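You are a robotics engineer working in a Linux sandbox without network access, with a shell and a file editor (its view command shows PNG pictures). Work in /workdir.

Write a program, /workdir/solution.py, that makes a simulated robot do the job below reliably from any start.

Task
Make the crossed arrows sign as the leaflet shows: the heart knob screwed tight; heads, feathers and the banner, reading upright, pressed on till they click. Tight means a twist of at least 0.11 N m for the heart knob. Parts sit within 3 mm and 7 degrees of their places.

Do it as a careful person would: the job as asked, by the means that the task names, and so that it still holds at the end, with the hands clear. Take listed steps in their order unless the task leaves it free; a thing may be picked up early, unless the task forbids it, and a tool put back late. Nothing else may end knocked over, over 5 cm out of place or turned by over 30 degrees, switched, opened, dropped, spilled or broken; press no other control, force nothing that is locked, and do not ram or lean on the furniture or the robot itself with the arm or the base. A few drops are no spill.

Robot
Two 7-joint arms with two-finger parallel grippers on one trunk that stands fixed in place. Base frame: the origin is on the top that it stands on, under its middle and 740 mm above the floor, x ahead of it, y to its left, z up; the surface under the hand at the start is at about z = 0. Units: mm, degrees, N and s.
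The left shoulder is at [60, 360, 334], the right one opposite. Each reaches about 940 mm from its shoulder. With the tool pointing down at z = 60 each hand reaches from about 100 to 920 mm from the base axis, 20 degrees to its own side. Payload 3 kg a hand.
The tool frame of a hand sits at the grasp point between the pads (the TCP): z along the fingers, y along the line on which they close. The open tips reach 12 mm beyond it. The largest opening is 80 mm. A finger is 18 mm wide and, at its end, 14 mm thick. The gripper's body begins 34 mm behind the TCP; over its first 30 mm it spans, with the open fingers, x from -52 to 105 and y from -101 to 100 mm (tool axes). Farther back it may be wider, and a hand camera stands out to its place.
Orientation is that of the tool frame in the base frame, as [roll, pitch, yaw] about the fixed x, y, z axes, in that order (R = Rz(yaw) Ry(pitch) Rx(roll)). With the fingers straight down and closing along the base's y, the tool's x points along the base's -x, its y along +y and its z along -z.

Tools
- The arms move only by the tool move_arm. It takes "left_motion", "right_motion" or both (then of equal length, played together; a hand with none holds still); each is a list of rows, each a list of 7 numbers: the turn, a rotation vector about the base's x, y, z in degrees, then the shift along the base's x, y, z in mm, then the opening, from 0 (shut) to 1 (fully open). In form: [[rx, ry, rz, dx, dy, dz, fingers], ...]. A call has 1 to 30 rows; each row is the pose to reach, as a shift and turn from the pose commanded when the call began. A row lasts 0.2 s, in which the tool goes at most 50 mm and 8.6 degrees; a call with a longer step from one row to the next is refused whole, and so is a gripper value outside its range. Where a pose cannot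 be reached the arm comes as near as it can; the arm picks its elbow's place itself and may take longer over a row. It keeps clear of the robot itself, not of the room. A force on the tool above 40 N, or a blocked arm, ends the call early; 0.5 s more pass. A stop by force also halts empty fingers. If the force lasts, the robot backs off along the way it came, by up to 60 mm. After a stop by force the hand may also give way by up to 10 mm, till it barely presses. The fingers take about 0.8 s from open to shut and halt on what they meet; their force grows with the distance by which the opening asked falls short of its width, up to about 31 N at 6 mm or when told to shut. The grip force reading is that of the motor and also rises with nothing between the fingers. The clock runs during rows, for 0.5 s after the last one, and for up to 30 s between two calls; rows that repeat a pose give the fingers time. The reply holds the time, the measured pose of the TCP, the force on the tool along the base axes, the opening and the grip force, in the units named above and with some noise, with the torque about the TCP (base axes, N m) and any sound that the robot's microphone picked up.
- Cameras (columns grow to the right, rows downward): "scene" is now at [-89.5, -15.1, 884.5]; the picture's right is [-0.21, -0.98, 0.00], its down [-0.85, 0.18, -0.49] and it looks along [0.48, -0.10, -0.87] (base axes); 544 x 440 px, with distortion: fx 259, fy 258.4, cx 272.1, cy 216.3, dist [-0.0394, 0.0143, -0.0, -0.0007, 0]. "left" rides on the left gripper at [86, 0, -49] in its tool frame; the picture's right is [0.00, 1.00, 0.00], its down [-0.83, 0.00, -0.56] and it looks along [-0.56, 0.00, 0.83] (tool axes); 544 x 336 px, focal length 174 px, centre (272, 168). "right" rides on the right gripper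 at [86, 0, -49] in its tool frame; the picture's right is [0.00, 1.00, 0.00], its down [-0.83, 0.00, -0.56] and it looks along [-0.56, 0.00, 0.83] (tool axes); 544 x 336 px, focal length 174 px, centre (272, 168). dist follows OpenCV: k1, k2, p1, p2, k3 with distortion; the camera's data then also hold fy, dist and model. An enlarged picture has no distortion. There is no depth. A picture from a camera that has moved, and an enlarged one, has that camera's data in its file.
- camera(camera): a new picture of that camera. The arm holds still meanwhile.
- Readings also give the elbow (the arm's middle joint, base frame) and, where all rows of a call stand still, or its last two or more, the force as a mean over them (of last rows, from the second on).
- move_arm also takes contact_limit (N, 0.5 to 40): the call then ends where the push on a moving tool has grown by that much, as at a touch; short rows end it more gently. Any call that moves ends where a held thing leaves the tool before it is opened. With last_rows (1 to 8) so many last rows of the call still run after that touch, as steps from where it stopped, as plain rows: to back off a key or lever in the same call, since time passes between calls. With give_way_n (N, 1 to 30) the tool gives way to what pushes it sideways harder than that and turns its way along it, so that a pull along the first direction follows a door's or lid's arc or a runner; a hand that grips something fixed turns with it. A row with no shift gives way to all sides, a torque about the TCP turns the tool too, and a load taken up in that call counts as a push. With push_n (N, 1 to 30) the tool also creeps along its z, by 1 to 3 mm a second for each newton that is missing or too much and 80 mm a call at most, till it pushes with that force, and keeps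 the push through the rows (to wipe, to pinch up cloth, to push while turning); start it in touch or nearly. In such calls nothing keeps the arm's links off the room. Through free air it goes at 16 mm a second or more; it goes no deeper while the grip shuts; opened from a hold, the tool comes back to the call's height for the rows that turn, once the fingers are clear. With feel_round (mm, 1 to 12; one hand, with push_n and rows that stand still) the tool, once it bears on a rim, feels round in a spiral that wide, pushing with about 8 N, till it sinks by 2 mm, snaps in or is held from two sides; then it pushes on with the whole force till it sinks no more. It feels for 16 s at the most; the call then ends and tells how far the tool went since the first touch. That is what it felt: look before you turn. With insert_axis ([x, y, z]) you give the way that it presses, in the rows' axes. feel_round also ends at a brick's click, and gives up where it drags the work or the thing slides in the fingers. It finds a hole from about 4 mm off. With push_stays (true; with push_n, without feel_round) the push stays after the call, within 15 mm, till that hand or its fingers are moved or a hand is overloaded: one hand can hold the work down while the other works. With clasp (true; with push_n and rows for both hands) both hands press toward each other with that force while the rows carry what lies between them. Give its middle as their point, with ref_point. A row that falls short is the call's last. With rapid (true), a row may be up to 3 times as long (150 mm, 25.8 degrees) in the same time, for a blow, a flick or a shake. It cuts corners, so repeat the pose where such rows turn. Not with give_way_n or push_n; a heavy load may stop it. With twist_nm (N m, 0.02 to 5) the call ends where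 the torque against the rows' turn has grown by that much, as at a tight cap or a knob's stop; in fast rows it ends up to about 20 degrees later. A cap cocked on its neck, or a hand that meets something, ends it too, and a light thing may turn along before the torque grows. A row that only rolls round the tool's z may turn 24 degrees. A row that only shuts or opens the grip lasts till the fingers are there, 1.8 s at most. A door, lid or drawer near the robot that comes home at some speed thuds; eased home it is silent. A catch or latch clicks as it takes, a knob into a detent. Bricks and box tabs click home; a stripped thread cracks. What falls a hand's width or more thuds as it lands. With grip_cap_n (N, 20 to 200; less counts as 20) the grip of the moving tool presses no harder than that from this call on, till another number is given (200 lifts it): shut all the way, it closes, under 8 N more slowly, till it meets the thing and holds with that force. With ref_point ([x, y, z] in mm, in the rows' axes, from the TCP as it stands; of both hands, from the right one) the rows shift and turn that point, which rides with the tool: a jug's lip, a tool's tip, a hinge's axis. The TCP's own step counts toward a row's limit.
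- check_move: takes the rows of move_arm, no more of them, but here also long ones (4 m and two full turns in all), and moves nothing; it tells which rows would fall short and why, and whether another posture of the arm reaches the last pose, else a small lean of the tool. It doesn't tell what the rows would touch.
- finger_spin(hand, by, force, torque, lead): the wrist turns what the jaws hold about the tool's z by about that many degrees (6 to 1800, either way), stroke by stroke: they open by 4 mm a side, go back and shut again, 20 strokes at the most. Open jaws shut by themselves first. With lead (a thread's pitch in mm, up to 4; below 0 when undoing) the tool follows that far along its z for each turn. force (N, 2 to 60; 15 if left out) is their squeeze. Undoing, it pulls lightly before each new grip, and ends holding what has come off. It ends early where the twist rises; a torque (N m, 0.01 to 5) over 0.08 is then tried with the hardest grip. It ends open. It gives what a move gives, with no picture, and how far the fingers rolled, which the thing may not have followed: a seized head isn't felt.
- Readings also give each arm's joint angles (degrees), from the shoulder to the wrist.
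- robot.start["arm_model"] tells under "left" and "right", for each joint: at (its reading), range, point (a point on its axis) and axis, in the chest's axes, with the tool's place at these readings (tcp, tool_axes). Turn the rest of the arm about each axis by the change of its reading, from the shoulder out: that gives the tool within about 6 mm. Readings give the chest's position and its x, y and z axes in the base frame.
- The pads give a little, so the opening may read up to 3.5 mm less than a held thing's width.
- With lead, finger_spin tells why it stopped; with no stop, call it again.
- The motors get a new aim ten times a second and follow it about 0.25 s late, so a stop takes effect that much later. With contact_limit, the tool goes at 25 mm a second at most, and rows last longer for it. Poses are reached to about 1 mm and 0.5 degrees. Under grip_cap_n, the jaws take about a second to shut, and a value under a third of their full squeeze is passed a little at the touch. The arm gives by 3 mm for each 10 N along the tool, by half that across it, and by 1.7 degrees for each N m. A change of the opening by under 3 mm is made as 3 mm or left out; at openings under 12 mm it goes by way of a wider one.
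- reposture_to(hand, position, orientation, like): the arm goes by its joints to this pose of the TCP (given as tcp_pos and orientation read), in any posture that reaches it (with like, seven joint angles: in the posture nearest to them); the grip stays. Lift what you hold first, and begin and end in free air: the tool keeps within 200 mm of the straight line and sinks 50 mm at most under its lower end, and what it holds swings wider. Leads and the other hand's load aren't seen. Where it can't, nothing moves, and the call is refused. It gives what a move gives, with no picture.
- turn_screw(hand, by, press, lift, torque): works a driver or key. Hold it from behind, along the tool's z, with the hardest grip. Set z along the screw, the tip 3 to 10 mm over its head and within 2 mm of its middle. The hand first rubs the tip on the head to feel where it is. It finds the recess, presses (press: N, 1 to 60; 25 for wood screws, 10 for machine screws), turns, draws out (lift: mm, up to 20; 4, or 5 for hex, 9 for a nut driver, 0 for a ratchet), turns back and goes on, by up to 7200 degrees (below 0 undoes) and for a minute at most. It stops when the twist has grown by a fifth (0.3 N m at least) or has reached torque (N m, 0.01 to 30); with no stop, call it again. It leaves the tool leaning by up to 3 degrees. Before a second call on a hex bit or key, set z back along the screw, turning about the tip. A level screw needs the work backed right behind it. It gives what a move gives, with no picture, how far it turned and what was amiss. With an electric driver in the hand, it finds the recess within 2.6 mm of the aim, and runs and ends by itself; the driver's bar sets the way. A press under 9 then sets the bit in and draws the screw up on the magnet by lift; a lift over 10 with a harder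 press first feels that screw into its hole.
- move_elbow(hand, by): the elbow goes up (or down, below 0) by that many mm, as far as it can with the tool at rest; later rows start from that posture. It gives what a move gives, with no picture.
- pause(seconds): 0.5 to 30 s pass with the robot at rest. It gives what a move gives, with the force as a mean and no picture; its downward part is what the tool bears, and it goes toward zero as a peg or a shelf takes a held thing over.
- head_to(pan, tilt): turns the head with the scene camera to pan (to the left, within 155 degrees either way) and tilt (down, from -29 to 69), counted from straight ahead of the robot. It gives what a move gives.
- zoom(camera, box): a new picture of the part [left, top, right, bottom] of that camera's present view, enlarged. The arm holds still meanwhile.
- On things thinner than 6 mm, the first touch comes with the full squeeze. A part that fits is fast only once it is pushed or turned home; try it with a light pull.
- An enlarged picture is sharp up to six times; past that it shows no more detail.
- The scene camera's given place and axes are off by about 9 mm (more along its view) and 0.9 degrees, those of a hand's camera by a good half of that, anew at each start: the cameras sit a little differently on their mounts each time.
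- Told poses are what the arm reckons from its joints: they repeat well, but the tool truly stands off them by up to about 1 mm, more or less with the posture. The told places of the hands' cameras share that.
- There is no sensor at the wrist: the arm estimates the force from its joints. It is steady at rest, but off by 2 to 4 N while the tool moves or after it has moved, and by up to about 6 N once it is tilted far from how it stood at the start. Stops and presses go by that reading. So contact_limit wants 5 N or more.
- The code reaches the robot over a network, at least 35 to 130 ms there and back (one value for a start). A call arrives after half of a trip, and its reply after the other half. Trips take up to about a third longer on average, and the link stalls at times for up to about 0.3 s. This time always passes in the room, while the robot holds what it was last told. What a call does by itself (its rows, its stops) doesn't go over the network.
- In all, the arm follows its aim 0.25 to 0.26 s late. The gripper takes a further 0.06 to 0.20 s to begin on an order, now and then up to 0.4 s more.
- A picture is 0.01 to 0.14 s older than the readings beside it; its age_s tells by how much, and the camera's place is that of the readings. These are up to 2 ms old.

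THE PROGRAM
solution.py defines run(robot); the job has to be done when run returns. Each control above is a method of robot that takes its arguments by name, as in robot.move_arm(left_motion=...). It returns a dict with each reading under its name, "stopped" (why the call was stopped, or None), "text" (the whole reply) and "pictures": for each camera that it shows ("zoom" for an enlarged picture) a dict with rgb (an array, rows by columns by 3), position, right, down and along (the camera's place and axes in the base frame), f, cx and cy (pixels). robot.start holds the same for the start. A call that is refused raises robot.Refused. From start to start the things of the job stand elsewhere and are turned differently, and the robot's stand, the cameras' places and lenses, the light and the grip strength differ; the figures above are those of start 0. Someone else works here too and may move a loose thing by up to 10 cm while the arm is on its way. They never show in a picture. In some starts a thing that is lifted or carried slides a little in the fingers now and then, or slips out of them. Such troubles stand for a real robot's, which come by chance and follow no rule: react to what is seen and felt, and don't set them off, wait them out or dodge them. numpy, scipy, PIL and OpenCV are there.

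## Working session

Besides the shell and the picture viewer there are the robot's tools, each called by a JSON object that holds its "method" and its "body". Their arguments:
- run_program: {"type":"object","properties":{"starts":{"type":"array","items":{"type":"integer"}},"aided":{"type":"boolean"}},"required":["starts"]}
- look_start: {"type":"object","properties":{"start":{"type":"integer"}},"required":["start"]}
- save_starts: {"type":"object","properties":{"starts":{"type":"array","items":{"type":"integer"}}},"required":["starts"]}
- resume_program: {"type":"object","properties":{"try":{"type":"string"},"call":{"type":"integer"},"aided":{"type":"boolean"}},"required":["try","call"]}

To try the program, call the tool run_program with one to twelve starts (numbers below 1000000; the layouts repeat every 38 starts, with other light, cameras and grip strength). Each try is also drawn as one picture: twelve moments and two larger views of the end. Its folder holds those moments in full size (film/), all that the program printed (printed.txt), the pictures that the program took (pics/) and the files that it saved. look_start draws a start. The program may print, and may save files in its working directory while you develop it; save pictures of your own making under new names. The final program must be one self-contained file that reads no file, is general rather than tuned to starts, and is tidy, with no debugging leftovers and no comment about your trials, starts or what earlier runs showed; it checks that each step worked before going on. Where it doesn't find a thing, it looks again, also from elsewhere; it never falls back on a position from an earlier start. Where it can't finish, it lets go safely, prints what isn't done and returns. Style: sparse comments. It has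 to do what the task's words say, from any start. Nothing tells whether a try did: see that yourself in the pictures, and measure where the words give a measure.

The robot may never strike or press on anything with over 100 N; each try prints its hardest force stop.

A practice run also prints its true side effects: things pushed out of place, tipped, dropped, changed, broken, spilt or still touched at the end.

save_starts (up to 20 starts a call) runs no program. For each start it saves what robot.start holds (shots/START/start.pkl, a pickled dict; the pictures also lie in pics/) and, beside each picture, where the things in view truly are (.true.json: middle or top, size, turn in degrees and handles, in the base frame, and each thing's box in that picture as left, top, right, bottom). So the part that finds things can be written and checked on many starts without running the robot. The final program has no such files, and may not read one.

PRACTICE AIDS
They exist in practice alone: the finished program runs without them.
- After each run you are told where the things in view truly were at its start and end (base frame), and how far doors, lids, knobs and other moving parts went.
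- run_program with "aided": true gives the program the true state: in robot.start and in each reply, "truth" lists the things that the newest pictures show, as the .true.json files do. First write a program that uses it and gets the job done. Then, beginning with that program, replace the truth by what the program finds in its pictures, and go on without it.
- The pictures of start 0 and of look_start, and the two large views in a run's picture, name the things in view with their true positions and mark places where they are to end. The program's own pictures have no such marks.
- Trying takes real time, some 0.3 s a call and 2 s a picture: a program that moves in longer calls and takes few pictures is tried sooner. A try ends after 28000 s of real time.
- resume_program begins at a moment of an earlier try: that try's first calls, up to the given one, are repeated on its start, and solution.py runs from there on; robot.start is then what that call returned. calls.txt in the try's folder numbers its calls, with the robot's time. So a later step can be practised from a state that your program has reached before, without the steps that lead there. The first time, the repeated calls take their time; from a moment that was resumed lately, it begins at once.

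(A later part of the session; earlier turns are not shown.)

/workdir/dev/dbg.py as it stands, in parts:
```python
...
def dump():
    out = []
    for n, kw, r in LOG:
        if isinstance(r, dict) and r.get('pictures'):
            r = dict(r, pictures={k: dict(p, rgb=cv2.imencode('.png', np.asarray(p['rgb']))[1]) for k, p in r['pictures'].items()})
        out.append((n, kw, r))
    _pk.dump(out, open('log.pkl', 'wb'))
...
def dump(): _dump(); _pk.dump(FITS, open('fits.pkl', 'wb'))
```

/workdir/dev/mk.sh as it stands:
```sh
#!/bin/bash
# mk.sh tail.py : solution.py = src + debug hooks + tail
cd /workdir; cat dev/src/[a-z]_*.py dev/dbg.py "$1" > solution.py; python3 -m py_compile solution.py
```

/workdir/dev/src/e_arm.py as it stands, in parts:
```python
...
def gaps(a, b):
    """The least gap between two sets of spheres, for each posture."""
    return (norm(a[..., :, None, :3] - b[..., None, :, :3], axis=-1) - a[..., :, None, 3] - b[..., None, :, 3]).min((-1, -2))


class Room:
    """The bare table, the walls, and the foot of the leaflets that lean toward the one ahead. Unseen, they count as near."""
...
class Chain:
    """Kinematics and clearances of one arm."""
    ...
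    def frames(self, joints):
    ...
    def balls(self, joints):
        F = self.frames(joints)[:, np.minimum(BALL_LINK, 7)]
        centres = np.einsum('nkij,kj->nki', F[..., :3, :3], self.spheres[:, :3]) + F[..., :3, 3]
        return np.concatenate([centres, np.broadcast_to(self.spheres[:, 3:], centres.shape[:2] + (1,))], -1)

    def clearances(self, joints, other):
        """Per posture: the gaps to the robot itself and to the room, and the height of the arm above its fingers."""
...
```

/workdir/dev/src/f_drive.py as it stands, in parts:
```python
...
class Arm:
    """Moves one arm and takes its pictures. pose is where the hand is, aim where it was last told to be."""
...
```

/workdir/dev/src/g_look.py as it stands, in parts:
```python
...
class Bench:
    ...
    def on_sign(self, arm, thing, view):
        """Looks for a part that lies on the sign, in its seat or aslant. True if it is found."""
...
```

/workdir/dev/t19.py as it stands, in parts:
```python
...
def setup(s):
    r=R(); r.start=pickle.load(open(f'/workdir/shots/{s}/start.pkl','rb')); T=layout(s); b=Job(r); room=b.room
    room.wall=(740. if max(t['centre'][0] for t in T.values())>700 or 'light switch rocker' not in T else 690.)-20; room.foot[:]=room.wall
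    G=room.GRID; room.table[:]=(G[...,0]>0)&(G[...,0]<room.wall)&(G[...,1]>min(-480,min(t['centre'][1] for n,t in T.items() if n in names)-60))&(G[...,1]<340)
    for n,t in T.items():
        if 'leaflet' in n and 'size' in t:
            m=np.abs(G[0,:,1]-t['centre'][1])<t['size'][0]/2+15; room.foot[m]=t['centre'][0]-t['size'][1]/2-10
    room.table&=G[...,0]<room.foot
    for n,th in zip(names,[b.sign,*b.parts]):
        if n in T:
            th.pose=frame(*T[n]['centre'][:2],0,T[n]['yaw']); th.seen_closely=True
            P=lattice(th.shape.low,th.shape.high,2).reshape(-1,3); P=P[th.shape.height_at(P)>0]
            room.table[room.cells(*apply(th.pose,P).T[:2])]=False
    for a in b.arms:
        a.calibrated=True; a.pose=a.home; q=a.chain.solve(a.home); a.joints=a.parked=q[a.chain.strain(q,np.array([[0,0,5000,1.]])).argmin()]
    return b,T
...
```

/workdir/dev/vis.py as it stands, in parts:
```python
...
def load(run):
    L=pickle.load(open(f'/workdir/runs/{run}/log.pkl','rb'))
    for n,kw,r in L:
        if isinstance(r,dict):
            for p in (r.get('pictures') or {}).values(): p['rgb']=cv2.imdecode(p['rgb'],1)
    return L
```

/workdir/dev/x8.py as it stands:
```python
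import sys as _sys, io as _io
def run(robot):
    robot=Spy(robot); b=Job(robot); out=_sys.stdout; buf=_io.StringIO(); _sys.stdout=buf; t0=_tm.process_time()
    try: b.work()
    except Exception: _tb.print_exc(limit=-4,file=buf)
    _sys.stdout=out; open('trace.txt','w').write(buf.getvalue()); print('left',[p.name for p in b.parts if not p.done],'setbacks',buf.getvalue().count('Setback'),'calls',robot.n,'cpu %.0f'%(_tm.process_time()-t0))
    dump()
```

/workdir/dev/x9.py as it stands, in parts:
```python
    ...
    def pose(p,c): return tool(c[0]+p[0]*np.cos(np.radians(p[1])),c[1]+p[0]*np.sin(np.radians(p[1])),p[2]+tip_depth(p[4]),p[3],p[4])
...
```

```bash
cd /workdir; sed -i 's/a.calibrated=True; a.pose=a.home;/a.calibrated=True; a.handicap=0; a.pose=a.aim=a.home;/' dev/t19.py; cd dev; (timeout 560 python3 t19.py 0 1 2 3 4 5 6 7 8 9 10 11 12 13 14 15 16 17 18 > /tmp/a.txt 2>&1 &) ; timeout 560 python3 t19.py 19 20 21 22 23 24 25 26 27 28 29 30 31 32 33 34 35 36 37 > /tmp/b.txt 2>&1; sleep 5; cat /tmp/a.txt /tmp/b.txt
```

```text
0 sign [332 -38 -87] r l r lrelay-20 r l r r 5s
1 sign [364 -92 -90] r r l rrelay-10 l r l r 6s
2 sign [ 342 -309  -91] l r rrelay-10 r l l rrelay0 SHIFT 7s
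3 sign [ 381 -510  -85] r r r DRAG(142,-459) lrelay-20 r r r 4s
4 sign [325 -47 -88] l l lrelay-20 r r r rrelay0 r 6s
5 sign [368   0   3] r l rrelay-10 r r r l r 4s
6 sign [374 -13 -84] l l r r r l l l 4s
7 sign [ 325 -470  -89] r r r r r r rrelay0 r 6s
8 sign [ 366 -307 -169] l r r r l l r r 4s
9 sign [254  21 -91] r l r l l l l r 3s
10 sign [363 -62 -94] r l lrelay-10 r l l l r 4s
11 sign [ 339 -441  -87] DRAG(438,-181) r ? r r lrelay-20 r rrelay0 6s
12 sign [314  -1 -92] r l r lrelay-20 l l l l 5s
13 sign [360  11   3] l l l r rrelay-20 r r r 4s
14 sign [391  -8 -92] l l l r l r l l 4s
15 sign [ 356 -336  -88] l r r ? l l r rrelay0!12 4s
16 sign [ 349 -422   10] r r r r r lrelay0 r r 6s
17 sign [351 -36 -88] l l l r r l lrelay30 l 8s
18 sign [263 -32  78] DRAG(496,30) l r l l r l l 4s
19 sign [ 344 -394 -104] lrelay0 r rrelay-10 rrelay0 l r r SHIFT 9s
20 sign [ 374 -434  -87] rrelay-10 r r r lrelay-20 l r rrelay0 6s
21 sign [366 -37   0] l r rrelay0 l r l l l 6s
22 sign [385  15  89] l l l l r l l SHIFT 4s
23 sign [ 390 -304  -86] l r r r l r r ? 4s
24 sign [ 365 -462  -89] r r r rrelay-10 r lrelay30 r rrelay0 5s
25 sign [373   9 -96] lrelay0 l l l r l l r 8s
26 sign [240 -80  -4] l l ? r l l l l 4s
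27 sign [ 361 -124  -96] r l r l l l r r 4s
28 sign [ 330 -417   -8] r r ? r r r r r 4s
29 sign [340  -8 173] r l rrelay0 r r l r l 7s
30 sign [ 317 -328   18] r r ? r r r r r 6s
31 sign [322 -35 -87] r l l lrelay-20 r l l r 5s
32 sign [ 203 -113  170] l l lrelay-10 rrelay0 r l r l 5s
33 sign [ 338 -236  -88] l r ? r l r ? r 3s
34 sign [ 295 -353  139] r rrelay0 rrelay0 SHIFT rrelay0 l ? rrelay0 12s
35 sign [ 320 -247  -88] r r r DRAG(160,-456) l l rrelay0 ? 6s
36 sign [ 202   88 -167] l rrelay0 l r r l lrelay0 r 11s
37 sign [333   9  -8] lrelay-10 l r l r l lrelay0 l 5s
```

```bash
cd /workdir
dev/mk.sh dev/x8.py
```

```text
(no output)
```

{"method": "run_program", "body": {"starts": [44,52,65,45,38,60,79,66]}}

```text
start 44: the program ran to its end; ended at 515 s after 447 calls; force stops 0; side effects: none; picture: runs/030_start44/film.png
truly, at the start (base frame, mm): round sign middle [374.0, -13.0, 21.0], turned -84.0 degrees; white arrow shaft middle [202.0, 182.0, 12.0], turned 179.0 degrees; brown arrow shaft middle [377.0, -191.0, 12.0], turned 1.0 degrees; white arrow head middle [304.0, -303.0, 5.0], turned -120.0 degrees; white arrow feather middle [401.0, 230.0, 5.0], turned -76.0 degrees; brown arrow head middle [268.0, 337.0, 5.0], turned 94.0 degrees; brown arrow feather middle [404.0, -308.0, 5.0], turned 28.0 degrees; heart knob middle [358.0, -417.0, 13.0], turned 49.0 degrees; word banner middle [210.0, -224.0, 5.0], turned -119.0 degrees; leaflet middle [632.0, 7.0, 133.0], turned -91.0 degrees; light switch rocker middle [734.0, -450.0, 453.0], turned to 7.0 degrees (shut -7.0, open 7.0); red short wedge block middle [422.0, 433.0, 9.0], turned -3.0 degrees
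truly, at the end (base frame, mm): round sign middle [374.0, -13.0, 21.0], turned -84.0 degrees; white arrow shaft middle [374.0, -13.0, 30.0], turned -39.0 degrees; brown arrow shaft middle [374.0, -13.0, 30.0], turned 50.0 degrees; white arrow head middle [304.0, -303.0, 5.0], turned -120.0 degrees; white arrow feather middle [401.0, 230.0, 5.0], turned -76.0 degrees; brown arrow head middle [268.0, 337.0, 5.0], turned 94.0 degrees; brown arrow feather middle [404.0, -308.0, 5.0], turned 28.0 degrees; heart knob middle [369.0, -50.0, 32.0], turned -48.0 degrees; word banner middle [210.0, -224.0, 5.0], turned -119.0 degrees; red short wedge block middle [422.0, 433.0, 9.0], turned -3.0 degrees; pink long wedge block middle [428.0, 506.0, 9.0], turned 4.0 degrees; pink slim slant block middle [283.0, 431.0, 9.0], turned 4.0 degrees; red square block middle [283.0, 504.0, 9.0], turned -178.0 degrees; white square block middle [428.0, 577.0, 9.0], turned -176.0 degrees; teal wide slant block middle [283.0, 577.0, 9.0], turned -176.0 degrees
truly, parts that move: light switch rocker turns from -7 (shut) to 7 (open) degrees: 7 at the start, 7 to 7 on the way, 7 at the end
left ['heart knob', 'white head', 'brown head', 'white feather', 'brown feather', 'banner'] setbacks 6 calls 447 cpu 109

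start 52: the program ran to its end; ended at 197 s after 138 calls; force stops 0; side effects: none; picture: runs/030_start52/film.png
truly, at the start (base frame, mm): round sign middle [391.0, -8.0, 21.0], turned -93.0 degrees; white arrow shaft middle [534.0, 311.0, 12.0], turned -161.0 degrees; brown arrow shaft middle [119.0, -129.0, 12.0], turned 35.0 degrees; white arrow head middle [535.0, -296.0, 5.0], turned 11.0 degrees; white arrow feather middle [172.0, 178.0, 5.0], turned -93.0 degrees; brown arrow head middle [246.0, 191.0, 5.0], turned 105.0 degrees; brown arrow feather middle [418.0, -201.0, 5.0], turned -117.0 degrees; heart knob middle [275.0, -392.0, 13.0], turned 65.0 degrees; word banner middle [232.0, -257.0, 5.0], turned 33.0 degrees; leaflet middle [632.0, -15.0, 133.0], turned -90.0 degrees
truly, at the end (base frame, mm): round sign middle [391.0, -8.0, 21.0], turned -93.0 degrees; white arrow shaft middle [391.0, -8.0, 30.0], turned -48.0 degrees; brown arrow shaft middle [391.0, -9.0, 30.0], turned 42.0 degrees; white arrow head middle [535.0, -296.0, 5.0], turned 11.0 degrees; white arrow feather middle [172.0, 178.0, 5.0], turned -93.0 degrees; brown arrow head middle [246.0, 191.0, 5.0], turned 105.0 degrees; brown arrow feather middle [418.0, -201.0, 5.0], turned -117.0 degrees; heart knob middle [275.0, -392.0, 13.0], turned 65.0 degrees; word banner middle [232.0, -257.0, 5.0], turned 33.0 degrees; red short wedge block middle [421.0, 433.0, 9.0], turned -3.0 degrees; pink long wedge block middle [428.0, 506.0, 9.0], turned 4.0 degrees; pink slim slant block middle [283.0, 431.0, 9.0], turned 4.0 degrees; red square block middle [283.0, 504.0, 9.0], turned -178.0 degrees; white square block middle [428.0, 577.0, 9.0], turned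 -176.0 degrees; teal wide slant block middle [283.0, 577.0, 9.0], turned -176.0 degrees
truly, parts that move: light switch rocker turns from -7 (shut) to 7 (open) degrees: 7 at the start, 7 to 7 on the way, 7 at the end
left ['heart knob', 'white head', 'brown head', 'white feather', 'brown feather', 'banner'] setbacks 12 calls 138 cpu 90

start 65: the program ran to its end; ended at 493 s after 306 calls; force stops 0; side effects: none; picture: runs/030_start65/film.png
truly, at the start (base frame, mm): round sign middle [361.0, -124.0, 21.0], turned -97.0 degrees; white arrow shaft middle [165.0, 198.0, 12.0], turned -121.0 degrees; brown arrow shaft middle [368.0, -303.0, 12.0], turned -11.0 degrees; white arrow head middle [255.0, -393.0, 5.0], turned 125.0 degrees; white arrow feather middle [393.0, 135.0, 5.0], turned 77.0 degrees; brown arrow head middle [160.0, -34.0, 5.0], turned -94.0 degrees; brown arrow feather middle [313.0, -499.0, 5.0], turned -177.0 degrees; heart knob middle [511.0, -401.0, 13.0], turned 91.0 degrees; word banner middle [390.0, -401.0, 5.0], turned -83.0 degrees; leaflet middle [629.0, -143.0, 133.0], turned -89.0 degrees; light switch rocker middle [734.0, -550.0, 453.0], turned to 7.0 degrees (shut -7.0, open 7.0)
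truly, at the end (base frame, mm): round sign middle [362.0, -126.0, 21.0], turned -96.0 degrees; white arrow shaft middle [363.0, -125.0, 30.0], turned -51.0 degrees; brown arrow shaft middle [363.0, -126.0, 29.0], turned 39.0 degrees; white arrow head middle [255.0, -393.0, 5.0], turned 125.0 degrees; white arrow feather middle [393.0, 135.0, 5.0], turned 77.0 degrees; brown arrow head middle [160.0, -34.0, 5.0], turned -94.0 degrees; brown arrow feather middle [313.0, -499.0, 5.0], turned -177.0 degrees; heart knob middle [361.0, -126.0, 45.0], turned -89.0 degrees; word banner middle [390.0, -401.0, 5.0], turned -83.0 degrees; white square block middle [428.0, 477.0, 9.0], turned -176.0 degrees; pink long wedge block middle [428.0, 406.0, 9.0], turned 4.0 degrees; teal wide slant block middle [283.0, 477.0, 9.0], turned -176.0 degrees; red square block middle [283.0, 404.0, 9.0], turned -178.0 degrees; red short wedge block middle [421.0, 333.0, 9.0], turned -3.0 degrees; pink slim slant block middle [283.0, 331.0, 9.0], turned 4.0 degrees; quilt frame middle [358.0, 655.0, 18.0], turned -90.0 degrees
truly, parts that move: light switch rocker turns from -7 (shut) to 7 (open) degrees: 7 at the start, 7 to 7 on the way, 7 at the end
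left ['white head', 'brown head', 'white feather', 'brown feather', 'banner'] setbacks 12 calls 306 cpu 76

start 45: the program ran to its end; ended at 873 s after 714 calls; force stops 48, the hardest at 88 N; side effects: none; picture: runs/030_start45/film.png
truly, at the start (base frame, mm): round sign middle [325.0, -470.0, 21.0], turned -90.0 degrees; white arrow shaft middle [320.0, -297.0, 12.0], turned 0.0 degrees; brown arrow shaft middle [338.0, -642.0, 12.0], turned 10.0 degrees; white arrow head middle [188.0, -674.0, 5.0], turned 4.0 degrees; white arrow feather middle [392.0, -199.0, 5.0], turned -37.0 degrees; brown arrow head middle [228.0, -224.0, 5.0], turned 171.0 degrees; brown arrow feather middle [357.0, -842.0, 5.0], turned 15.0 degrees; heart knob middle [433.0, -752.0, 13.0], turned -164.0 degrees; word banner middle [88.0, -758.0, 5.0], turned -153.0 degrees; red short wedge block middle [372.0, -17.0, 9.0], turned -3.0 degrees; pink long wedge block middle [378.0, 56.0, 9.0], turned 4.0 degrees; leaflet middle [565.0, -448.0, 133.0], turned -88.0 degrees; white square block middle [378.0, 127.0, 9.0], turned -176.0 degrees; pink slim slant block middle [233.0, -19.0, 9.0], turned 4.0 degrees
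truly, at the end (base frame, mm): round sign middle [321.0, -478.0, 21.0], turned 38.0 degrees; white arrow shaft middle [321.0, -478.0, 29.0], turned 83.0 degrees; brown arrow shaft middle [322.0, -478.0, 29.0], turned 174.0 degrees; white arrow head middle [333.0, -384.0, 37.0], turned 83.0 degrees; white arrow feather middle [311.0, -563.0, 37.0], turned 82.0 degrees; brown arrow head middle [227.0, -468.0, 37.0], turned 173.0 degrees; brown arrow feather middle [406.0, -488.0, 37.0], turned 174.0 degrees; heart knob middle [322.0, -479.0, 45.0], turned 35.0 degrees; word banner middle [378.0, -550.0, 23.0], turned 38.0 degrees; pink long wedge block middle [378.0, 481.0, 9.0], turned 177.0 degrees; leaflet middle [582.0, 305.0, 133.0], turned -90.0 degrees; pink slim slant block middle [378.0, 556.0, 9.0], turned 177.0 degrees; quilt frame middle [308.0, 305.0, 18.0], turned -90.0 degrees; teal wide slant block middle [378.0, 629.0, 9.0], turned 2.0 degrees; red short wedge block middle [226.0, 554.0, 9.0], turned -178.0 degrees; light switch rocker middle [684.0, -900.0, 453.0], turned to 7.0 degrees (shut -7.0, open 7.0)
truly, parts that move: light switch rocker turns from -7 (shut) to 7 (open) degrees: 7 at the start, 7 to 7 on the way, 7 at the end
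left [] setbacks 2 calls 714 cpu 64

start 38: the program ran to its end; ended at 715 s after 541 calls; force stops 0; side effects: none; picture: runs/030_start38/film.png
truly, at the start (base frame, mm): round sign middle [332.0, -38.0, 21.0], turned -87.0 degrees; white arrow shaft middle [290.0, 140.0, 12.0], turned -166.0 degrees; brown arrow shaft middle [332.0, -218.0, 12.0], turned 2.0 degrees; white arrow head middle [196.0, -312.0, 5.0], turned -54.0 degrees; white arrow feather middle [543.0, 300.0, 5.0], turned -99.0 degrees; brown arrow head middle [256.0, 288.0, 5.0], turned 144.0 degrees; brown arrow feather middle [325.0, -429.0, 5.0], turned 17.0 degrees; heart knob middle [628.0, -403.0, 13.0], turned -134.0 degrees; word banner middle [343.0, -339.0, 5.0], turned 26.0 degrees; leaflet middle [628.0, -63.0, 133.0], turned -90.0 degrees; light switch rocker middle [734.0, -500.0, 453.0], turned to 7.0 degrees (shut -7.0, open 7.0)
truly, at the end (base frame, mm): round sign middle [332.0, -43.0, 21.0], turned -86.0 degrees; white arrow shaft middle [332.0, -43.0, 29.0], turned -41.0 degrees; brown arrow shaft middle [332.0, -43.0, 29.0], turned 49.0 degrees; white arrow head middle [404.0, -106.0, 37.0], turned -40.0 degrees; white arrow feather middle [267.0, 12.0, 37.0], turned -41.0 degrees; brown arrow head middle [394.0, 29.0, 37.0], turned 49.0 degrees; brown arrow feather middle [276.0, -108.0, 37.0], turned 49.0 degrees; heart knob middle [330.0, -44.0, 45.0], turned -80.0 degrees; word banner middle [240.0, -50.0, 23.0], turned -86.0 degrees; pink long wedge block middle [428.0, 456.0, 9.0], turned 4.0 degrees; red short wedge block middle [421.0, 383.0, 9.0], turned -3.0 degrees; white square block middle [428.0, 527.0, 9.0], turned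 -176.0 degrees; red square block middle [283.0, 454.0, 9.0], turned -178.0 degrees; pink slim slant block middle [283.0, 381.0, 9.0], turned 4.0 degrees; teal wide slant block middle [283.0, 527.0, 9.0], turned -176.0 degrees
truly, parts that move: light switch rocker turns from -7 (shut) to 7 (open) degrees: 7 at the start, 7 to 7 on the way, 7 at the end
left [] setbacks 0 calls 541 cpu 57

start 60: the program ran to its end; ended at 189 s after 121 calls; force stops 0; side effects: none; picture: runs/030_start60/film.png
truly, at the start (base frame, mm): round sign middle [385.0, 15.0, 21.0], turned 89.0 degrees; white arrow shaft middle [412.0, 180.0, 12.0], turned 8.0 degrees; brown arrow shaft middle [276.0, -191.0, 12.0], turned 166.0 degrees; white arrow head middle [180.0, -33.0, 5.0], turned 150.0 degrees; white arrow feather middle [455.0, 309.0, 5.0], turned 145.0 degrees; brown arrow head middle [347.0, 275.0, 5.0], turned 25.0 degrees; brown arrow feather middle [460.0, -303.0, 5.0], turned 146.0 degrees; heart knob middle [263.0, -351.0, 13.0], turned -93.0 degrees; word banner middle [370.0, -382.0, 5.0], turned -179.0 degrees; leaflet middle [627.0, -8.0, 133.0], turned -89.0 degrees; light switch rocker middle [734.0, -450.0, 453.0], turned to 7.0 degrees (shut -7.0, open 7.0)
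truly, at the end (base frame, mm): round sign middle [385.0, 15.0, 21.0], turned 89.0 degrees; white arrow shaft middle [385.0, 15.0, 30.0], turned 133.0 degrees; brown arrow shaft middle [385.0, 15.0, 30.0], turned -137.0 degrees; white arrow head middle [180.0, -33.0, 5.0], turned 150.0 degrees; white arrow feather middle [455.0, 309.0, 5.0], turned 145.0 degrees; brown arrow head middle [347.0, 275.0, 5.0], turned 25.0 degrees; brown arrow feather middle [460.0, -303.0, 5.0], turned 146.0 degrees; heart knob middle [263.0, -351.0, 13.0], turned -93.0 degrees; word banner middle [370.0, -382.0, 5.0], turned -179.0 degrees; red short wedge block middle [422.0, 433.0, 9.0], turned -3.0 degrees; pink long wedge block middle [428.0, 506.0, 9.0], turned 4.0 degrees; pink slim slant block middle [283.0, 431.0, 9.0], turned 4.0 degrees; red square block middle [283.0, 504.0, 9.0], turned -178.0 degrees; white square block middle [428.0, 577.0, 9.0], turned -176.0 degrees; teal wide slant block middle [283.0, 577.0, 9.0], turned -176.0 degrees
truly, parts that move: light switch rocker turns from -7 (shut) to 7 (open) degrees: 7 at the start, 7 to 7 on the way, 7 at the end
left ['heart knob', 'white head', 'brown head', 'white feather', 'brown feather', 'banner'] setbacks 12 calls 121 cpu 83

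start 79: the program ran to its end; ended at 420 s after 290 calls; force stops 0; side effects: none; picture: runs/030_start79/film.png
truly, at the start (base frame, mm): round sign middle [381.0, -510.0, 21.0], turned -85.0 degrees; white arrow shaft middle [358.0, -322.0, 12.0], turned -15.0 degrees; brown arrow shaft middle [88.0, -645.0, 12.0], turned -111.0 degrees; white arrow head middle [142.0, -459.0, 5.0], turned 42.0 degrees; white arrow feather middle [310.0, -202.0, 5.0], turned 146.0 degrees; brown arrow head middle [154.0, -264.0, 5.0], turned -112.0 degrees; brown arrow feather middle [189.0, -806.0, 5.0], turned -54.0 degrees; heart knob middle [378.0, -777.0, 13.0], turned 139.0 degrees; word banner middle [250.0, -712.0, 5.0], turned -179.0 degrees; red short wedge block middle [422.0, -67.0, 9.0], turned -3.0 degrees; pink long wedge block middle [428.0, 6.0, 9.0], turned 4.0 degrees; white square block middle [428.0, 77.0, 9.0], turned -176.0 degrees; leaflet middle [632.0, 255.0, 133.0], turned -90.0 degrees; pink slim slant block middle [283.0, -69.0, 9.0], turned 4.0 degrees; red square block middle [283.0, 4.0, 9.0], turned -178.0 degrees
truly, at the end (base frame, mm): round sign middle [382.0, -508.0, 21.0], turned -83.0 degrees; white arrow shaft middle [382.0, -507.0, 29.0], turned -38.0 degrees; brown arrow shaft middle [382.0, -507.0, 29.0], turned 52.0 degrees; white arrow head middle [142.0, -459.0, 5.0], turned 42.0 degrees; white arrow feather middle [310.0, -202.0, 5.0], turned 146.0 degrees; brown arrow head middle [154.0, -264.0, 5.0], turned -112.0 degrees; brown arrow feather middle [189.0, -806.0, 5.0], turned -54.0 degrees; heart knob middle [380.0, -508.0, 45.0], turned -81.0 degrees; word banner middle [250.0, -712.0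, 5.0], turned -179.0 degrees; pink long wedge block middle [428.0, 431.0, 9.0], turned 177.0 degrees; pink slim slant block middle [428.0, 506.0, 9.0], turned 177.0 degrees; red short wedge block middle [276.0, 504.0, 9.0], turned -178.0 degrees; teal wide slant block middle [428.0, 579.0, 9.0], turned 2.0 degrees; quilt frame middle [358.0, 255.0, 18.0], turned -90.0 degrees; leaflet middle [632.0, 255.0, 133.0], turned -90.0 degrees
truly, parts that move: light switch rocker turns from -7 (shut) to 7 (open) degrees: 7 at the start, 7 to 7 on the way, 7 at the end
left ['white head', 'brown head', 'white feather', 'brown feather', 'banner'] setbacks 12 calls 290 cpu 327

start 66: the program ran to its end; ended at 1538 s after 1235 calls; force stops 1, the hardest at 54 N; side effects: none; picture: runs/030_start66/film.png
truly, at the start (base frame, mm): round sign middle [330.0, -417.0, 21.0], turned -8.0 degrees; white arrow shaft middle [248.0, -234.0, 12.0], turned 3.0 degrees; brown arrow shaft middle [390.0, -609.0, 12.0], turned 2.0 degrees; white arrow head middle [381.0, -809.0, 5.0], turned -21.0 degrees; white arrow feather middle [412.0, -187.0, 5.0], turned -13.0 degrees; brown arrow head middle [254.0, -69.0, 5.0], turned -124.0 degrees; word banner middle [401.0, -687.0, 5.0], turned -25.0 degrees; red short wedge block middle [422.0, 33.0, 9.0], turned -3.0 degrees; leaflet middle [614.0, -414.0, 133.0], turned -90.0 degrees; pink long wedge block middle [428.0, 106.0, 9.0], turned 4.0 degrees; white square block middle [428.0, 177.0, 9.0], turned -176.0 degrees; pink slim slant block middle [283.0, 31.0, 9.0], turned 4.0 degrees; leaflet middle [632.0, 355.0, 133.0], turned -90.0 degrees; red square block middle [283.0, 104.0, 9.0], turned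 -178.0 degrees
truly, at the end (base frame, mm): round sign middle [328.0, -415.0, 21.0], turned -140.0 degrees; white arrow shaft middle [328.0, -415.0, 30.0], turned -95.0 degrees; brown arrow shaft middle [328.0, -415.0, 30.0], turned -5.0 degrees; white arrow head middle [319.0, -510.0, 37.0], turned -96.0 degrees; white arrow feather middle [336.0, -330.0, 37.0], turned -95.0 degrees; brown arrow head middle [424.0, -424.0, 37.0], turned -5.0 degrees; brown arrow feather middle [244.0, -407.0, 37.0], turned -5.0 degrees; heart knob middle [328.0, -413.0, 48.0], turned -163.0 degrees; word banner middle [400.0, -760.0, 5.0], turned -26.0 degrees; quilt frame middle [358.0, 355.0, 18.0], turned -90.0 degrees; pink long wedge block middle [428.0, 531.0, 9.0], turned 177.0 degrees; leaflet middle [632.0, 355.0, 133.0], turned -90.0 degrees; pink slim slant block middle [428.0, 606.0, 9.0], turned 177.0 degrees; red short wedge block middle [276.0, 604.0, 9.0], turned -178.0 degrees
truly, parts that move: light switch rocker turns from -7 (shut) to 7 (open) degrees: 7 at the start, 7 to 7 on the way, 7 at the end
left ['banner'] setbacks 2 calls 1235 cpu 195
```

```bash
cd /workdir; cat > dev/tr.sh <<'E'
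#!/bin/bash
# tr.sh run from-pattern [n] [drop-pattern]: compact trace
sed -n "/$2/,\$p" /workdir/runs/$1/trace.txt | grep -v "TEXT\|${4:-ZZZ}" | sed "s/  */ /g; s/\[ /[/g; s/'//g; s/attempt:[0-9]*, //; s/advance:/adv:/" | cut -c1-170 | uniq -c | sed 's/^ *1 //; s/^ *//' | head -${3:-40}
E
for s in 52 60; do echo "--- $s"; dev/tr.sh 030_start$s "== heart" 12; done; echo --- 65;  dev/tr.sh 030_start65 "== white head" 14;  echo --- 79; dev/tr.sh 030_start79 "== white head" 14; echo --- 44;  dev/tr.sh 030_start44 "== heart" 60
```

```text
--- 52
== heart knob call 122
REFUSED 123 reposture_to [266. -373. 116.] [47. 64. 45. 66. -44. 67. -67.] it found no way there; nothing moved
REFUSED 124 reposture_to [266. -373. 116.] [56. 58. 29. 67. -28. 62. -73.] it found no way there; nothing moved
REFUSED 126 reposture_to [266. -373. 116.] [39. 77. 70. 64. -69. 78. -61.] it found no way there; nothing moved
Setback: the left arm found no way.
at 126 [adv:1710, travel:883]
REFUSED 127 reposture_to [263. -380. 116.] [56. 59. 30. 64. -29. 63. -163.] it found no way there; nothing moved
REFUSED 128 reposture_to [263. -380. 116.] [48. 66. 48. 63. -46. 68. -157.] it found no way there; nothing moved
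REFUSED 130 reposture_to [263. -380. 116.] [39. 83. 77. 61. -78. 83. -151.] it found no way there; nothing moved
Setback: the left arm found no way.
at 130 [adv:1710, travel:883]
REFUSED 131 reposture_to [263. -380. 116.] [56. 59. 30. 64. -29. 63. 17.] it found no way there; nothing moved
--- 60
== heart knob call 105
REFUSED 106 reposture_to [266. -358. 116.] [55. 54. 27. 73. -25. 59. -143.] it found no way there; nothing moved
REFUSED 107 reposture_to [266. -358. 116.] [47. 59. 42. 72. -40. 63. -137.] it found no way there; nothing moved
REFUSED 108 reposture_to [266. -358. 116.] [65. 51. 13. 74. -12. 56. -149.] it found no way there; nothing moved
REFUSED 110 reposture_to [266. -358. 116.] [38. 70. 60. 71. -59. 71. -131.] it found no way there; nothing moved
Setback: the left arm found no way.
at 110 [adv:1710, travel:883]
REFUSED 111 reposture_to [266. -358. 116.] [55. 54. 27. 73. -25. 59. 37.] it found no way there; nothing moved
REFUSED 113 reposture_to [266. -358. 116.] [47. 60. 42. 72. -40. 63. 43.] it found no way there; nothing moved
REFUSED 114 reposture_to [266. -358. 116.] [65. 51. 13. 74. -12. 56. 31.] it found no way there; nothing moved
REFUSED 115 reposture_to [266. -358. 116.] [38. 70. 61. 71. -59. 71. 49.] it found no way there; nothing moved
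Setback: the left arm found no way.
--- 65
== white head call 292
Setback: the left arm found no way.
at 294 [adv:1710, travel:883]
saw white head [255.5 -393.6 0. 0. 0. 124.7] 0.93 0.99
REFUSED 302 reposture_to [267. -410. 104.] [57. 74. 44. 43. -44. 74. 32.] it found no way there; nothing moved
REFUSED 303 reposture_to [267. -410. 104.] [66. 69. 20. 45. -20. 69. 26.] it found no way there; nothing moved
Setback: the left arm found no way.
at 303 [adv:1710, travel:883]
REFUSED 304 reposture_to [267. -410. 104.] [57. 74. 44. 43. -44. 74. -148.] it found no way there; nothing moved
REFUSED 305 reposture_to [267. -410. 104.] [66. 69. 20. 45. -20. 69. -154.] it found no way there; nothing moved
Setback: the left arm found no way.
at 305 [adv:1710, travel:883]
Setback: the left arm found no way.
at 305 [adv:1710, travel:883]
--- 79
== white head call 277
saw white head [142.6 -456.3 0. 0. 0. 41.7] 0.98 0.98
Setback: the white head or its seat is out of reach.
at 290 [adv:1703]
Setback: the white head or its seat is out of reach.
at 290 [adv:1703]
Setback: the white head or its seat is out of reach.
at 290 [adv:1703]
Setback: the white head or its seat is out of reach.
at 290 [adv:1703]
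Setback: the white head or its seat is out of reach.
at 290 [adv:1703]
Setback: the white head or its seat is out of reach.
at 290 [adv:1703]
--- 44
== heart knob call 148
saw heart knob [356.3 -416.3 0. 0. 0. 49. ] 0.98 1.0
fit heart knob [-0.2 0.1 -0.5 -0. -0. 0. ] 0.98
grip heart knob right 5 42.7 [0.2 0.6 0.3 -0. 0.1 -0.1] [0. 0.9 -0.6]
STOP 168 reposture_to stopped (right hand): the held thing left the tool; the commanded pose is now the measured one
Setback: the right arm was stopped (stopped (right hand): the held thing left the tool; the commanded pose is now the measured one).
at 168 [adv:1718, attach:1530, line_up:1478, carry:898, swing_level:920, swing:863]
saw heart knob [382.3 -48.7 0. 0. 0. 97.7] 0.68 0.61
fit sign [0.9 -1.3 0. -0. 0. -0.1] 0.77
on sign heart knob [-4.4 -7.1 42.5 10. 7.2 40.1] 0.26
on sign heart knob [1.1 5.1 36.7 -1.4 23.6 18.3] 0.2
on sign heart knob [-3.8 -8.6 35.6 2.5 -9. 32.6] 0.39
on sign heart knob [-9.4 -2.9 40.5 20. 11.1 21.6] 0.35
on sign heart knob [-12.5 9.8 28.7 -13.9 7.6 28.6] 0.17
on sign heart knob [39. -4.4 27.2 14.5 -2.2 -168.5] 0.57
on sign heart knob [48.5 -6.2 34.7 10.9 10.4 -176.5] 0.65
on sign heart knob [35.9 -1.5 24.9 -5.6 -17. 165.7] 0.68
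on sign heart knob [40. -4.2 27.3 16.9 2.4 -164.7] 0.58
on sign heart knob [44.9 -1.9 32.1 -11.2 -0.6 170.7] 0.76
on sign heart knob [48.5 -5.7 36.1 -3.1 -0.2 175.3] 0.66
on sign heart knob [48.5 -6. 35.1 -3.8 10.2 168.6] 0.66
on sign heart knob [37.2 -3.2 28.1 -3.1 -22.8 169. ] 0.58
on sign heart knob [43.6 -8.1 29.1 6.4 -5.6 170.7] 0.53
on sign heart knob [47.4 -3.4 34.2 -9. 1.1 170.4] 0.66
saw heart knob [380.2 -49. 0. 0. 0. 63.1] 0.8 0.41
fit sign [-1.3 0.2 -0.4 0. -0.1 0.1] 0.83
on sign heart knob [-8.9 9.2 34.1 9.5 12. 21.8] 0.47
on sign heart knob [-12.5 16.9 28.4 13.6 21.5 22.6] 0.47
on sign heart knob [-6.8 2.8 35.2 -5.7 -9.8 54.9] 0.32
on sign heart knob [-11.8 13.3 33.1 21.5 12.6 23.8] 0.43
on sign heart knob [-0.7 -5.2 45.1 -15.1 4. 34.9] 0.2
on sign heart knob [37.8 -21.1 36.1 0.7 -10.7 -92.8] 0.65
on sign heart knob [34. -12.3 32.4 -1.2 0.7 -86.6] 0.61
on sign heart knob [36.9 -18.6 32.8 -1.1 -18.3 -84.4] 0.63
on sign heart knob [39.2 -22.9 38.3 6.8 -14.5 -95.9] 0.71
on sign heart knob [30.6 -13.7 31.5 -10.6 1.9 -96.5] 0.61
on sign heart knob [38.5 -21.3 36.6 1.8 -7.4 -94.5] 0.63
on sign heart knob [38.3 -15.4 38.3 -6.9 18.3 -104.9] 0.55
on sign heart knob [38.4 -21.3 36.3 1.8 -10.1 -93.1] 0.62
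on sign heart knob [41.7 -21.1 38.3 9.5 0.4 -106.4] 0.69
on sign heart knob [36.9 -19.6 35.3 -4.4 -4.1 -91.8] 0.55
saw heart knob [378.8 -58.4 0. 0. 0. 48.7] 0.89 0.67
fit sign [-0.2 -0.7 0.1 -0.1 -0.1 0. ] 0.93
on sign heart knob [3.3 -0.7 43.6 -3.2 -7.6 14.5] 0.41
on sign heart knob [-1. -11.3 39.8 -1. 18.4 34.2] 0.29
on sign heart knob [5.4 6.8 28.8 0.9 -23.7 6.3] 0.5
on sign heart knob [8.4 2.5 34.8 17.9 -7.6 2.7] 0.52
on sign heart knob [1.9 5.3 34.7 -2.4 -15.2 12.1] 0.32
2  on sign heart knob [35.2 -7.1 18.1 -0.4 4.1 37. ] 1.0
on sign heart knob [33.9 -9.4 24.5 -0.2 -4.5 40. ] 0.6
on sign heart knob [33.5 -9.3 24.9 0.5 -4.3 40.3] 0.63
on sign heart knob [35.3 -7.1 18.1 -0.5 4.1 37. ] 1.0
saw heart knob [383.1 -52.9 0. 0. 0. 46.6] 0.82 0.65
fit sign [0.5 0.2 0.2 -0.1 -0.1 -0.1] 0.84
on sign heart knob [-7.3 11.8 29.1 8.3 2.9 35.2] 0.52
on sign heart knob [-7.6 9.3 31.9 4.7 8.7 35.2] 0.56
on sign heart knob [-2. 0.2 40. -2.4 -12. 30.6] 0.49
on sign heart knob [-5.6 3.6 37.7 9.7 -3.1 36.7] 0.55
on sign heart knob [-2.2 6.1 34. -8.5 -4.2 28.2] 0.47
on sign heart knob [34.7 -7.4 18.2 -0.4 4.2 37. ] 0.99
```

View /workdir/runs/030_start38/film.png

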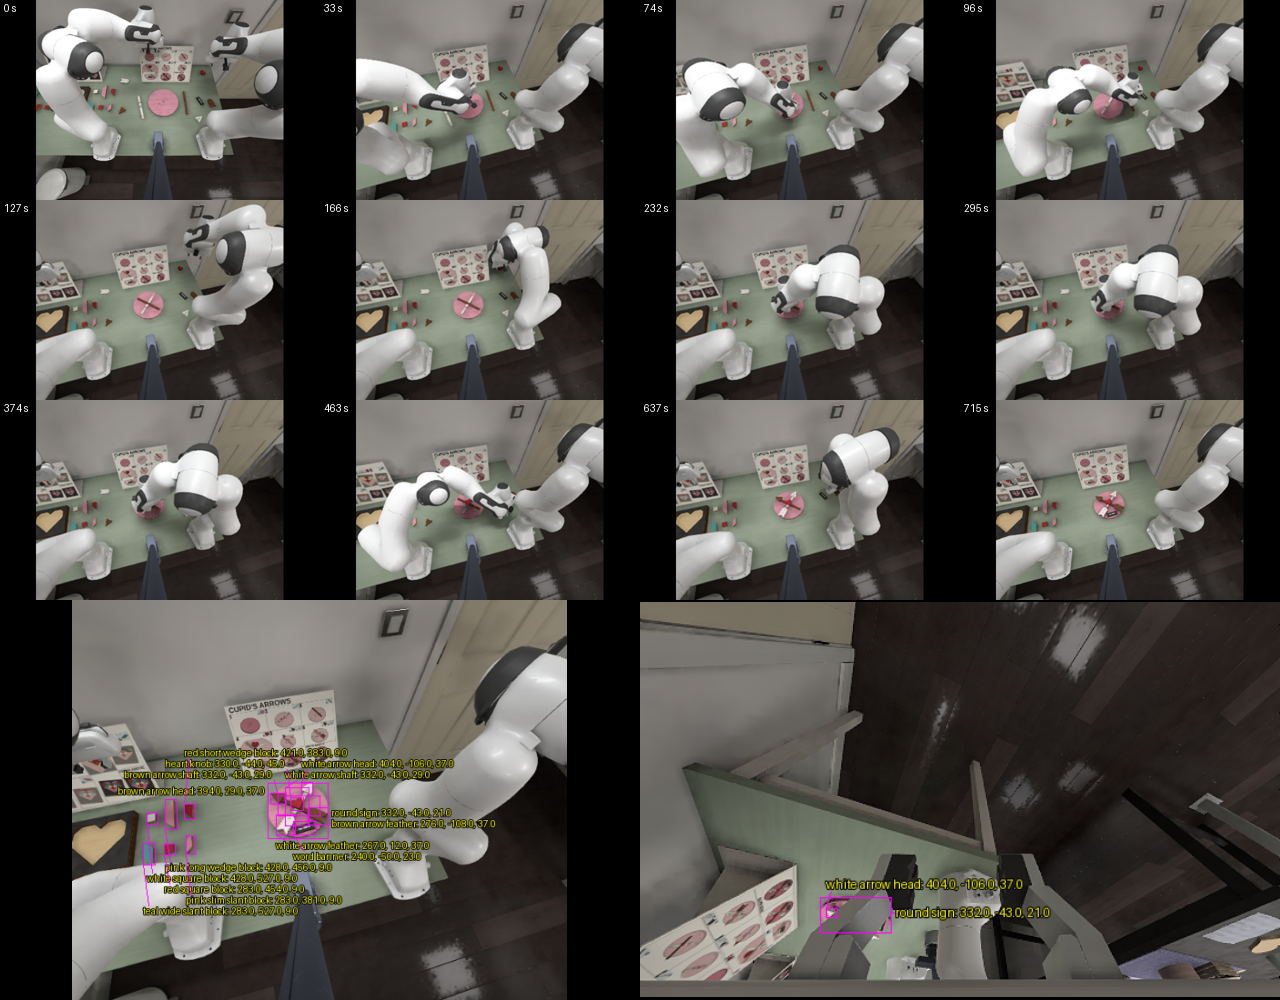

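```bash
cd /workdir; cat > dev/t38.py <<'E'
from vis import *
import collections
D=[]
for f in sorted(glob.glob('/workdir/runs/0[23]*/log.pkl')):
    if int(f.split('/')[-2][:3])<26: continue
    L=pickle.load(open(f,'rb')); st=L[0][2]; room=Room(); C={h:Chain(h,st,room) for h in('left','right')}; last=st
    for i,(n,kw,r) in enumerate(L[1:],1):
        if n=='reposture_to' and kw.get('like') is not None:
            h=kw['hand']; o='left' if h=='right' else 'right'
            q0=np.array(last[h+'_joint angles']); q1=np.array(kw['like']); qo=np.array(last[o+'_joint angles'])
            ok=isinstance(r,dict); 
            if ok: q1=np.array(r[h+'_joint angles'])
            D.append(dict(run=f.split('/')[-2],i=i,h=h,q0=q0,q1=q1,qo=qo,ok=ok,msg='' if ok else r[:40],pos=np.array(kw['position']),
               B=C[h].balls(np.linspace(q0,q1,8)),O=np.vstack([C[o].balls(qo)[0],C[o].foot]),F=C[h].frames(np.linspace(q0,q1,8))[...,:3,3],FO=C[o].frames(qo)[0,:,:3,3],
               own=C[h].clearances(np.linspace(q0,q1,8),np.array([[0,0,5000,1.]]))[0]))
        if isinstance(r,dict) and 'left_joint angles' in r: last=r
pickle.dump(D,open('/tmp/repo.pkl','wb'))
print(len(D),collections.Counter((d['h'],d['msg']) for d in D))
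E
cd dev; python3 t38.py; cat > t39.py <<'E'
from vis import *
D=pickle.load(open('/tmp/repo.pkl','rb'))
def seg(a,b,c,d):
    P=np.linspace(a,b,25); Q=np.linspace(c,d,25); return norm(P[:,None]-Q[None],axis=-1).min()
rows=[]
for d in D:
    if d['own'].min()<10: continue
    B=d['B'][-1]; O=d['O']; g=gaps(B[8:-3],O)
    if g<170:
        F=d['F'][-1]; FO=d['FO']
        feats=[gaps(B[16:22],O),gaps(B[22:27],O),gaps(B[27:-3],O), seg(F[3],F[4],FO[0],FO[2]), seg(F[4],F[7],FO[0],FO[2]), seg(F[4],F[7],FO[0],FO[0]*(1,1,0)),norm(F[4]-FO[0])]
        rows.append((d['ok'],d['h'],np.array(feats),d))
print(len(rows))
for ok in (True,False):
    X=np.array([r[2] for r in rows if r[0]==ok]); print(ok,len(X)); print(np.percentile(X,[0,5,25,50,75,95,100],axis=0).round())
for r in sorted([r for r in rows if r[0]],key=lambda r:r[2][:2].min())[:10]: print('ok ',r[3]['run'],r[1],r[2].round(),r[3]['pos'].round(),r[3]['qo'].round()[:4],np.abs(r[3]['q1']-r[3]['q0']).max().round())
for r in sorted([r for r in rows if not r[0]],key=lambda r:-r[2][:2].min())[:14]: print('ref',r[3]['run'],r[1],r[2].round(),r[3]['pos'].round(),r[3]['qo'].round()[:4],np.abs(r[3]['q1']-r[3]['q0']).max().round(),r[3]['msg'][:20])
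E
python3 t39.py
```

```text
1280 Counter({('right', ''): 580, ('left', ''): 495, ('left', 'it found no way there; nothing moved'): 138, ('right', 'it found no way there; nothing moved'): 67})
194
True 56
[[ 54.  47.  28. 236. 223. 143. 236.]
 [125.  66.  36. 247. 228. 145. 247.]
 [159. 105.  98. 299. 280. 234. 299.]
 [196. 140. 130. 327. 316. 287. 329.]
 [215. 165. 157. 341. 340. 326. 369.]
 [269. 203. 195. 410. 389. 362. 415.]
 [294. 209. 203. 423. 404. 372. 423.]]
False 138
[[ 74.  29.  27. 178. 176. 142. 178.]
 [ 80.  33.  34. 205. 202. 144. 205.]
 [ 92.  48.  48. 217. 216. 201. 218.]
 [101.  56.  73. 228. 224. 210. 228.]
 [112.  67. 119. 238. 238. 231. 240.]
 [132.  85. 119. 258. 258. 257. 258.]
 [154. 100. 119. 304. 274. 274. 304.]]
ok  030_start38 left [117.  47.  40. 249. 232. 143. 249.] [ 192. -308.  106.] [-60.  -5.  -6. 124.] 47.0
ok  030_start65 right [114.  49.  77. 302. 288. 219. 302.] [127. 152. 104.] [-15. -41.  -1. 146.] 82.0
ok  030_start38 right [ 54. 104. 111. 270. 268. 234. 270.] [279. 278. 104.] [ -5. -42.  -9. 146.] 58.0
ok  027_start0 left [131.  59.  28. 255. 233. 146. 255.] [ 193. -299.  114.] [ -8.  -9. -56. 124.] 69.0
ok  027_start0 left [138.  69.  35. 247. 231. 143. 247.] [ 196. -313.  106.] [ -8.  -9. -56. 124.] 42.0
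ok  027_start0 left [137.  69.  41. 245. 227. 145. 245.] [ 189. -294.  114.] [ -8.  -9. -56. 124.] 26.0
ok  027_start0 left [136.  70.  40. 241. 225. 144. 241.] [ 199. -325.  114.] [ -8.  -9. -56. 124.] 30.0
ok  027_start0 left [132.  71.  40. 247. 228. 145. 247.] [ 190. -297.  114.] [ -8.  -9. -56. 124.] 14.0
ok  028_start0 left [166.  74.  41. 314. 260. 149. 314.] [ 194. -295.  115.] [-58.  -5.  -8. 124.] 85.0
ok  028_start22 left [159.  75.  36. 298. 277. 205. 298.] [ 265. -349.  116.] [-62.  -5.  -4. 124.] 266.0
ref 030_start66 left [147. 100. 108. 275. 274. 274. 277.] [ 345. -364.  170.] [-61.  -5.  -5. 124.] 49.0 it found no way ther
ref 027_start0 left [139.  95.  29. 226. 215. 149. 226.] [ 194. -294.  115.] [ -8.  -9. -57. 124.] 46.0 it found no way ther
ref 030_start66 left [137.  92. 108. 265. 266. 266. 268.] [ 345. -364.  170.] [-61.  -5.  -5. 124.] 48.0 it found no way ther
ref 027_start18 left [132.  85. 119. 258. 258. 257. 258.] [ 324. -393.  116.] [-60.  -5.  -6. 124.] 71.0 it found no way ther
ref 027_start18 left [132.  85. 119. 258. 258. 257. 258.] [ 324. -393.  116.] [-60.  -5.  -6. 124.] 71.0 it found no way ther
ref 027_start18 left [132.  85. 119. 258. 258. 257. 258.] [ 324. -393.  116.] [-60.  -5.  -6. 124.] 65.0 it found no way ther
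ref 027_start18 left [132.  85. 119. 258. 258. 257. 258.] [ 324. -393.  116.] [-60.  -5.  -6. 124.] 65.0 it found no way ther
ref 027_start18 left [132.  85. 119. 258. 258. 257. 258.] [ 324. -393.  116.] [-60.  -5.  -6. 124.] 65.0 it found no way ther
ref 027_start18 left [132.  85. 119. 258. 258. 257. 258.] [ 324. -393.  116.] [-60.  -5.  -6. 124.] 65.0 it found no way ther
ref 027_start18 left [132.  85. 119. 258. 258. 257. 258.] [ 324. -393.  116.] [-60.  -5.  -6. 124.] 65.0 it found no way ther
ref 027_start18 left [132.  85. 119. 258. 258. 257. 258.] [ 324. -393.  116.] [-60.  -5.  -6. 124.] 65.0 it found no way ther
ref 030_start66 left [128.  83. 108. 254. 256. 258. 259.] [ 345. -364.  170.] [-61.  -5.  -5. 124.] 57.0 it found no way ther
ref 027_start18 left [122.  76. 119. 248. 249. 249. 249.] [ 324. -393.  116.] [-60.  -5.  -6. 124.] 65.0 it found no way ther
ref 027_start18 left [122.  76. 119. 248. 249. 249. 249.] [ 324. -393.  116.] [-60.  -5.  -6. 124.] 65.0 it found no way ther
```

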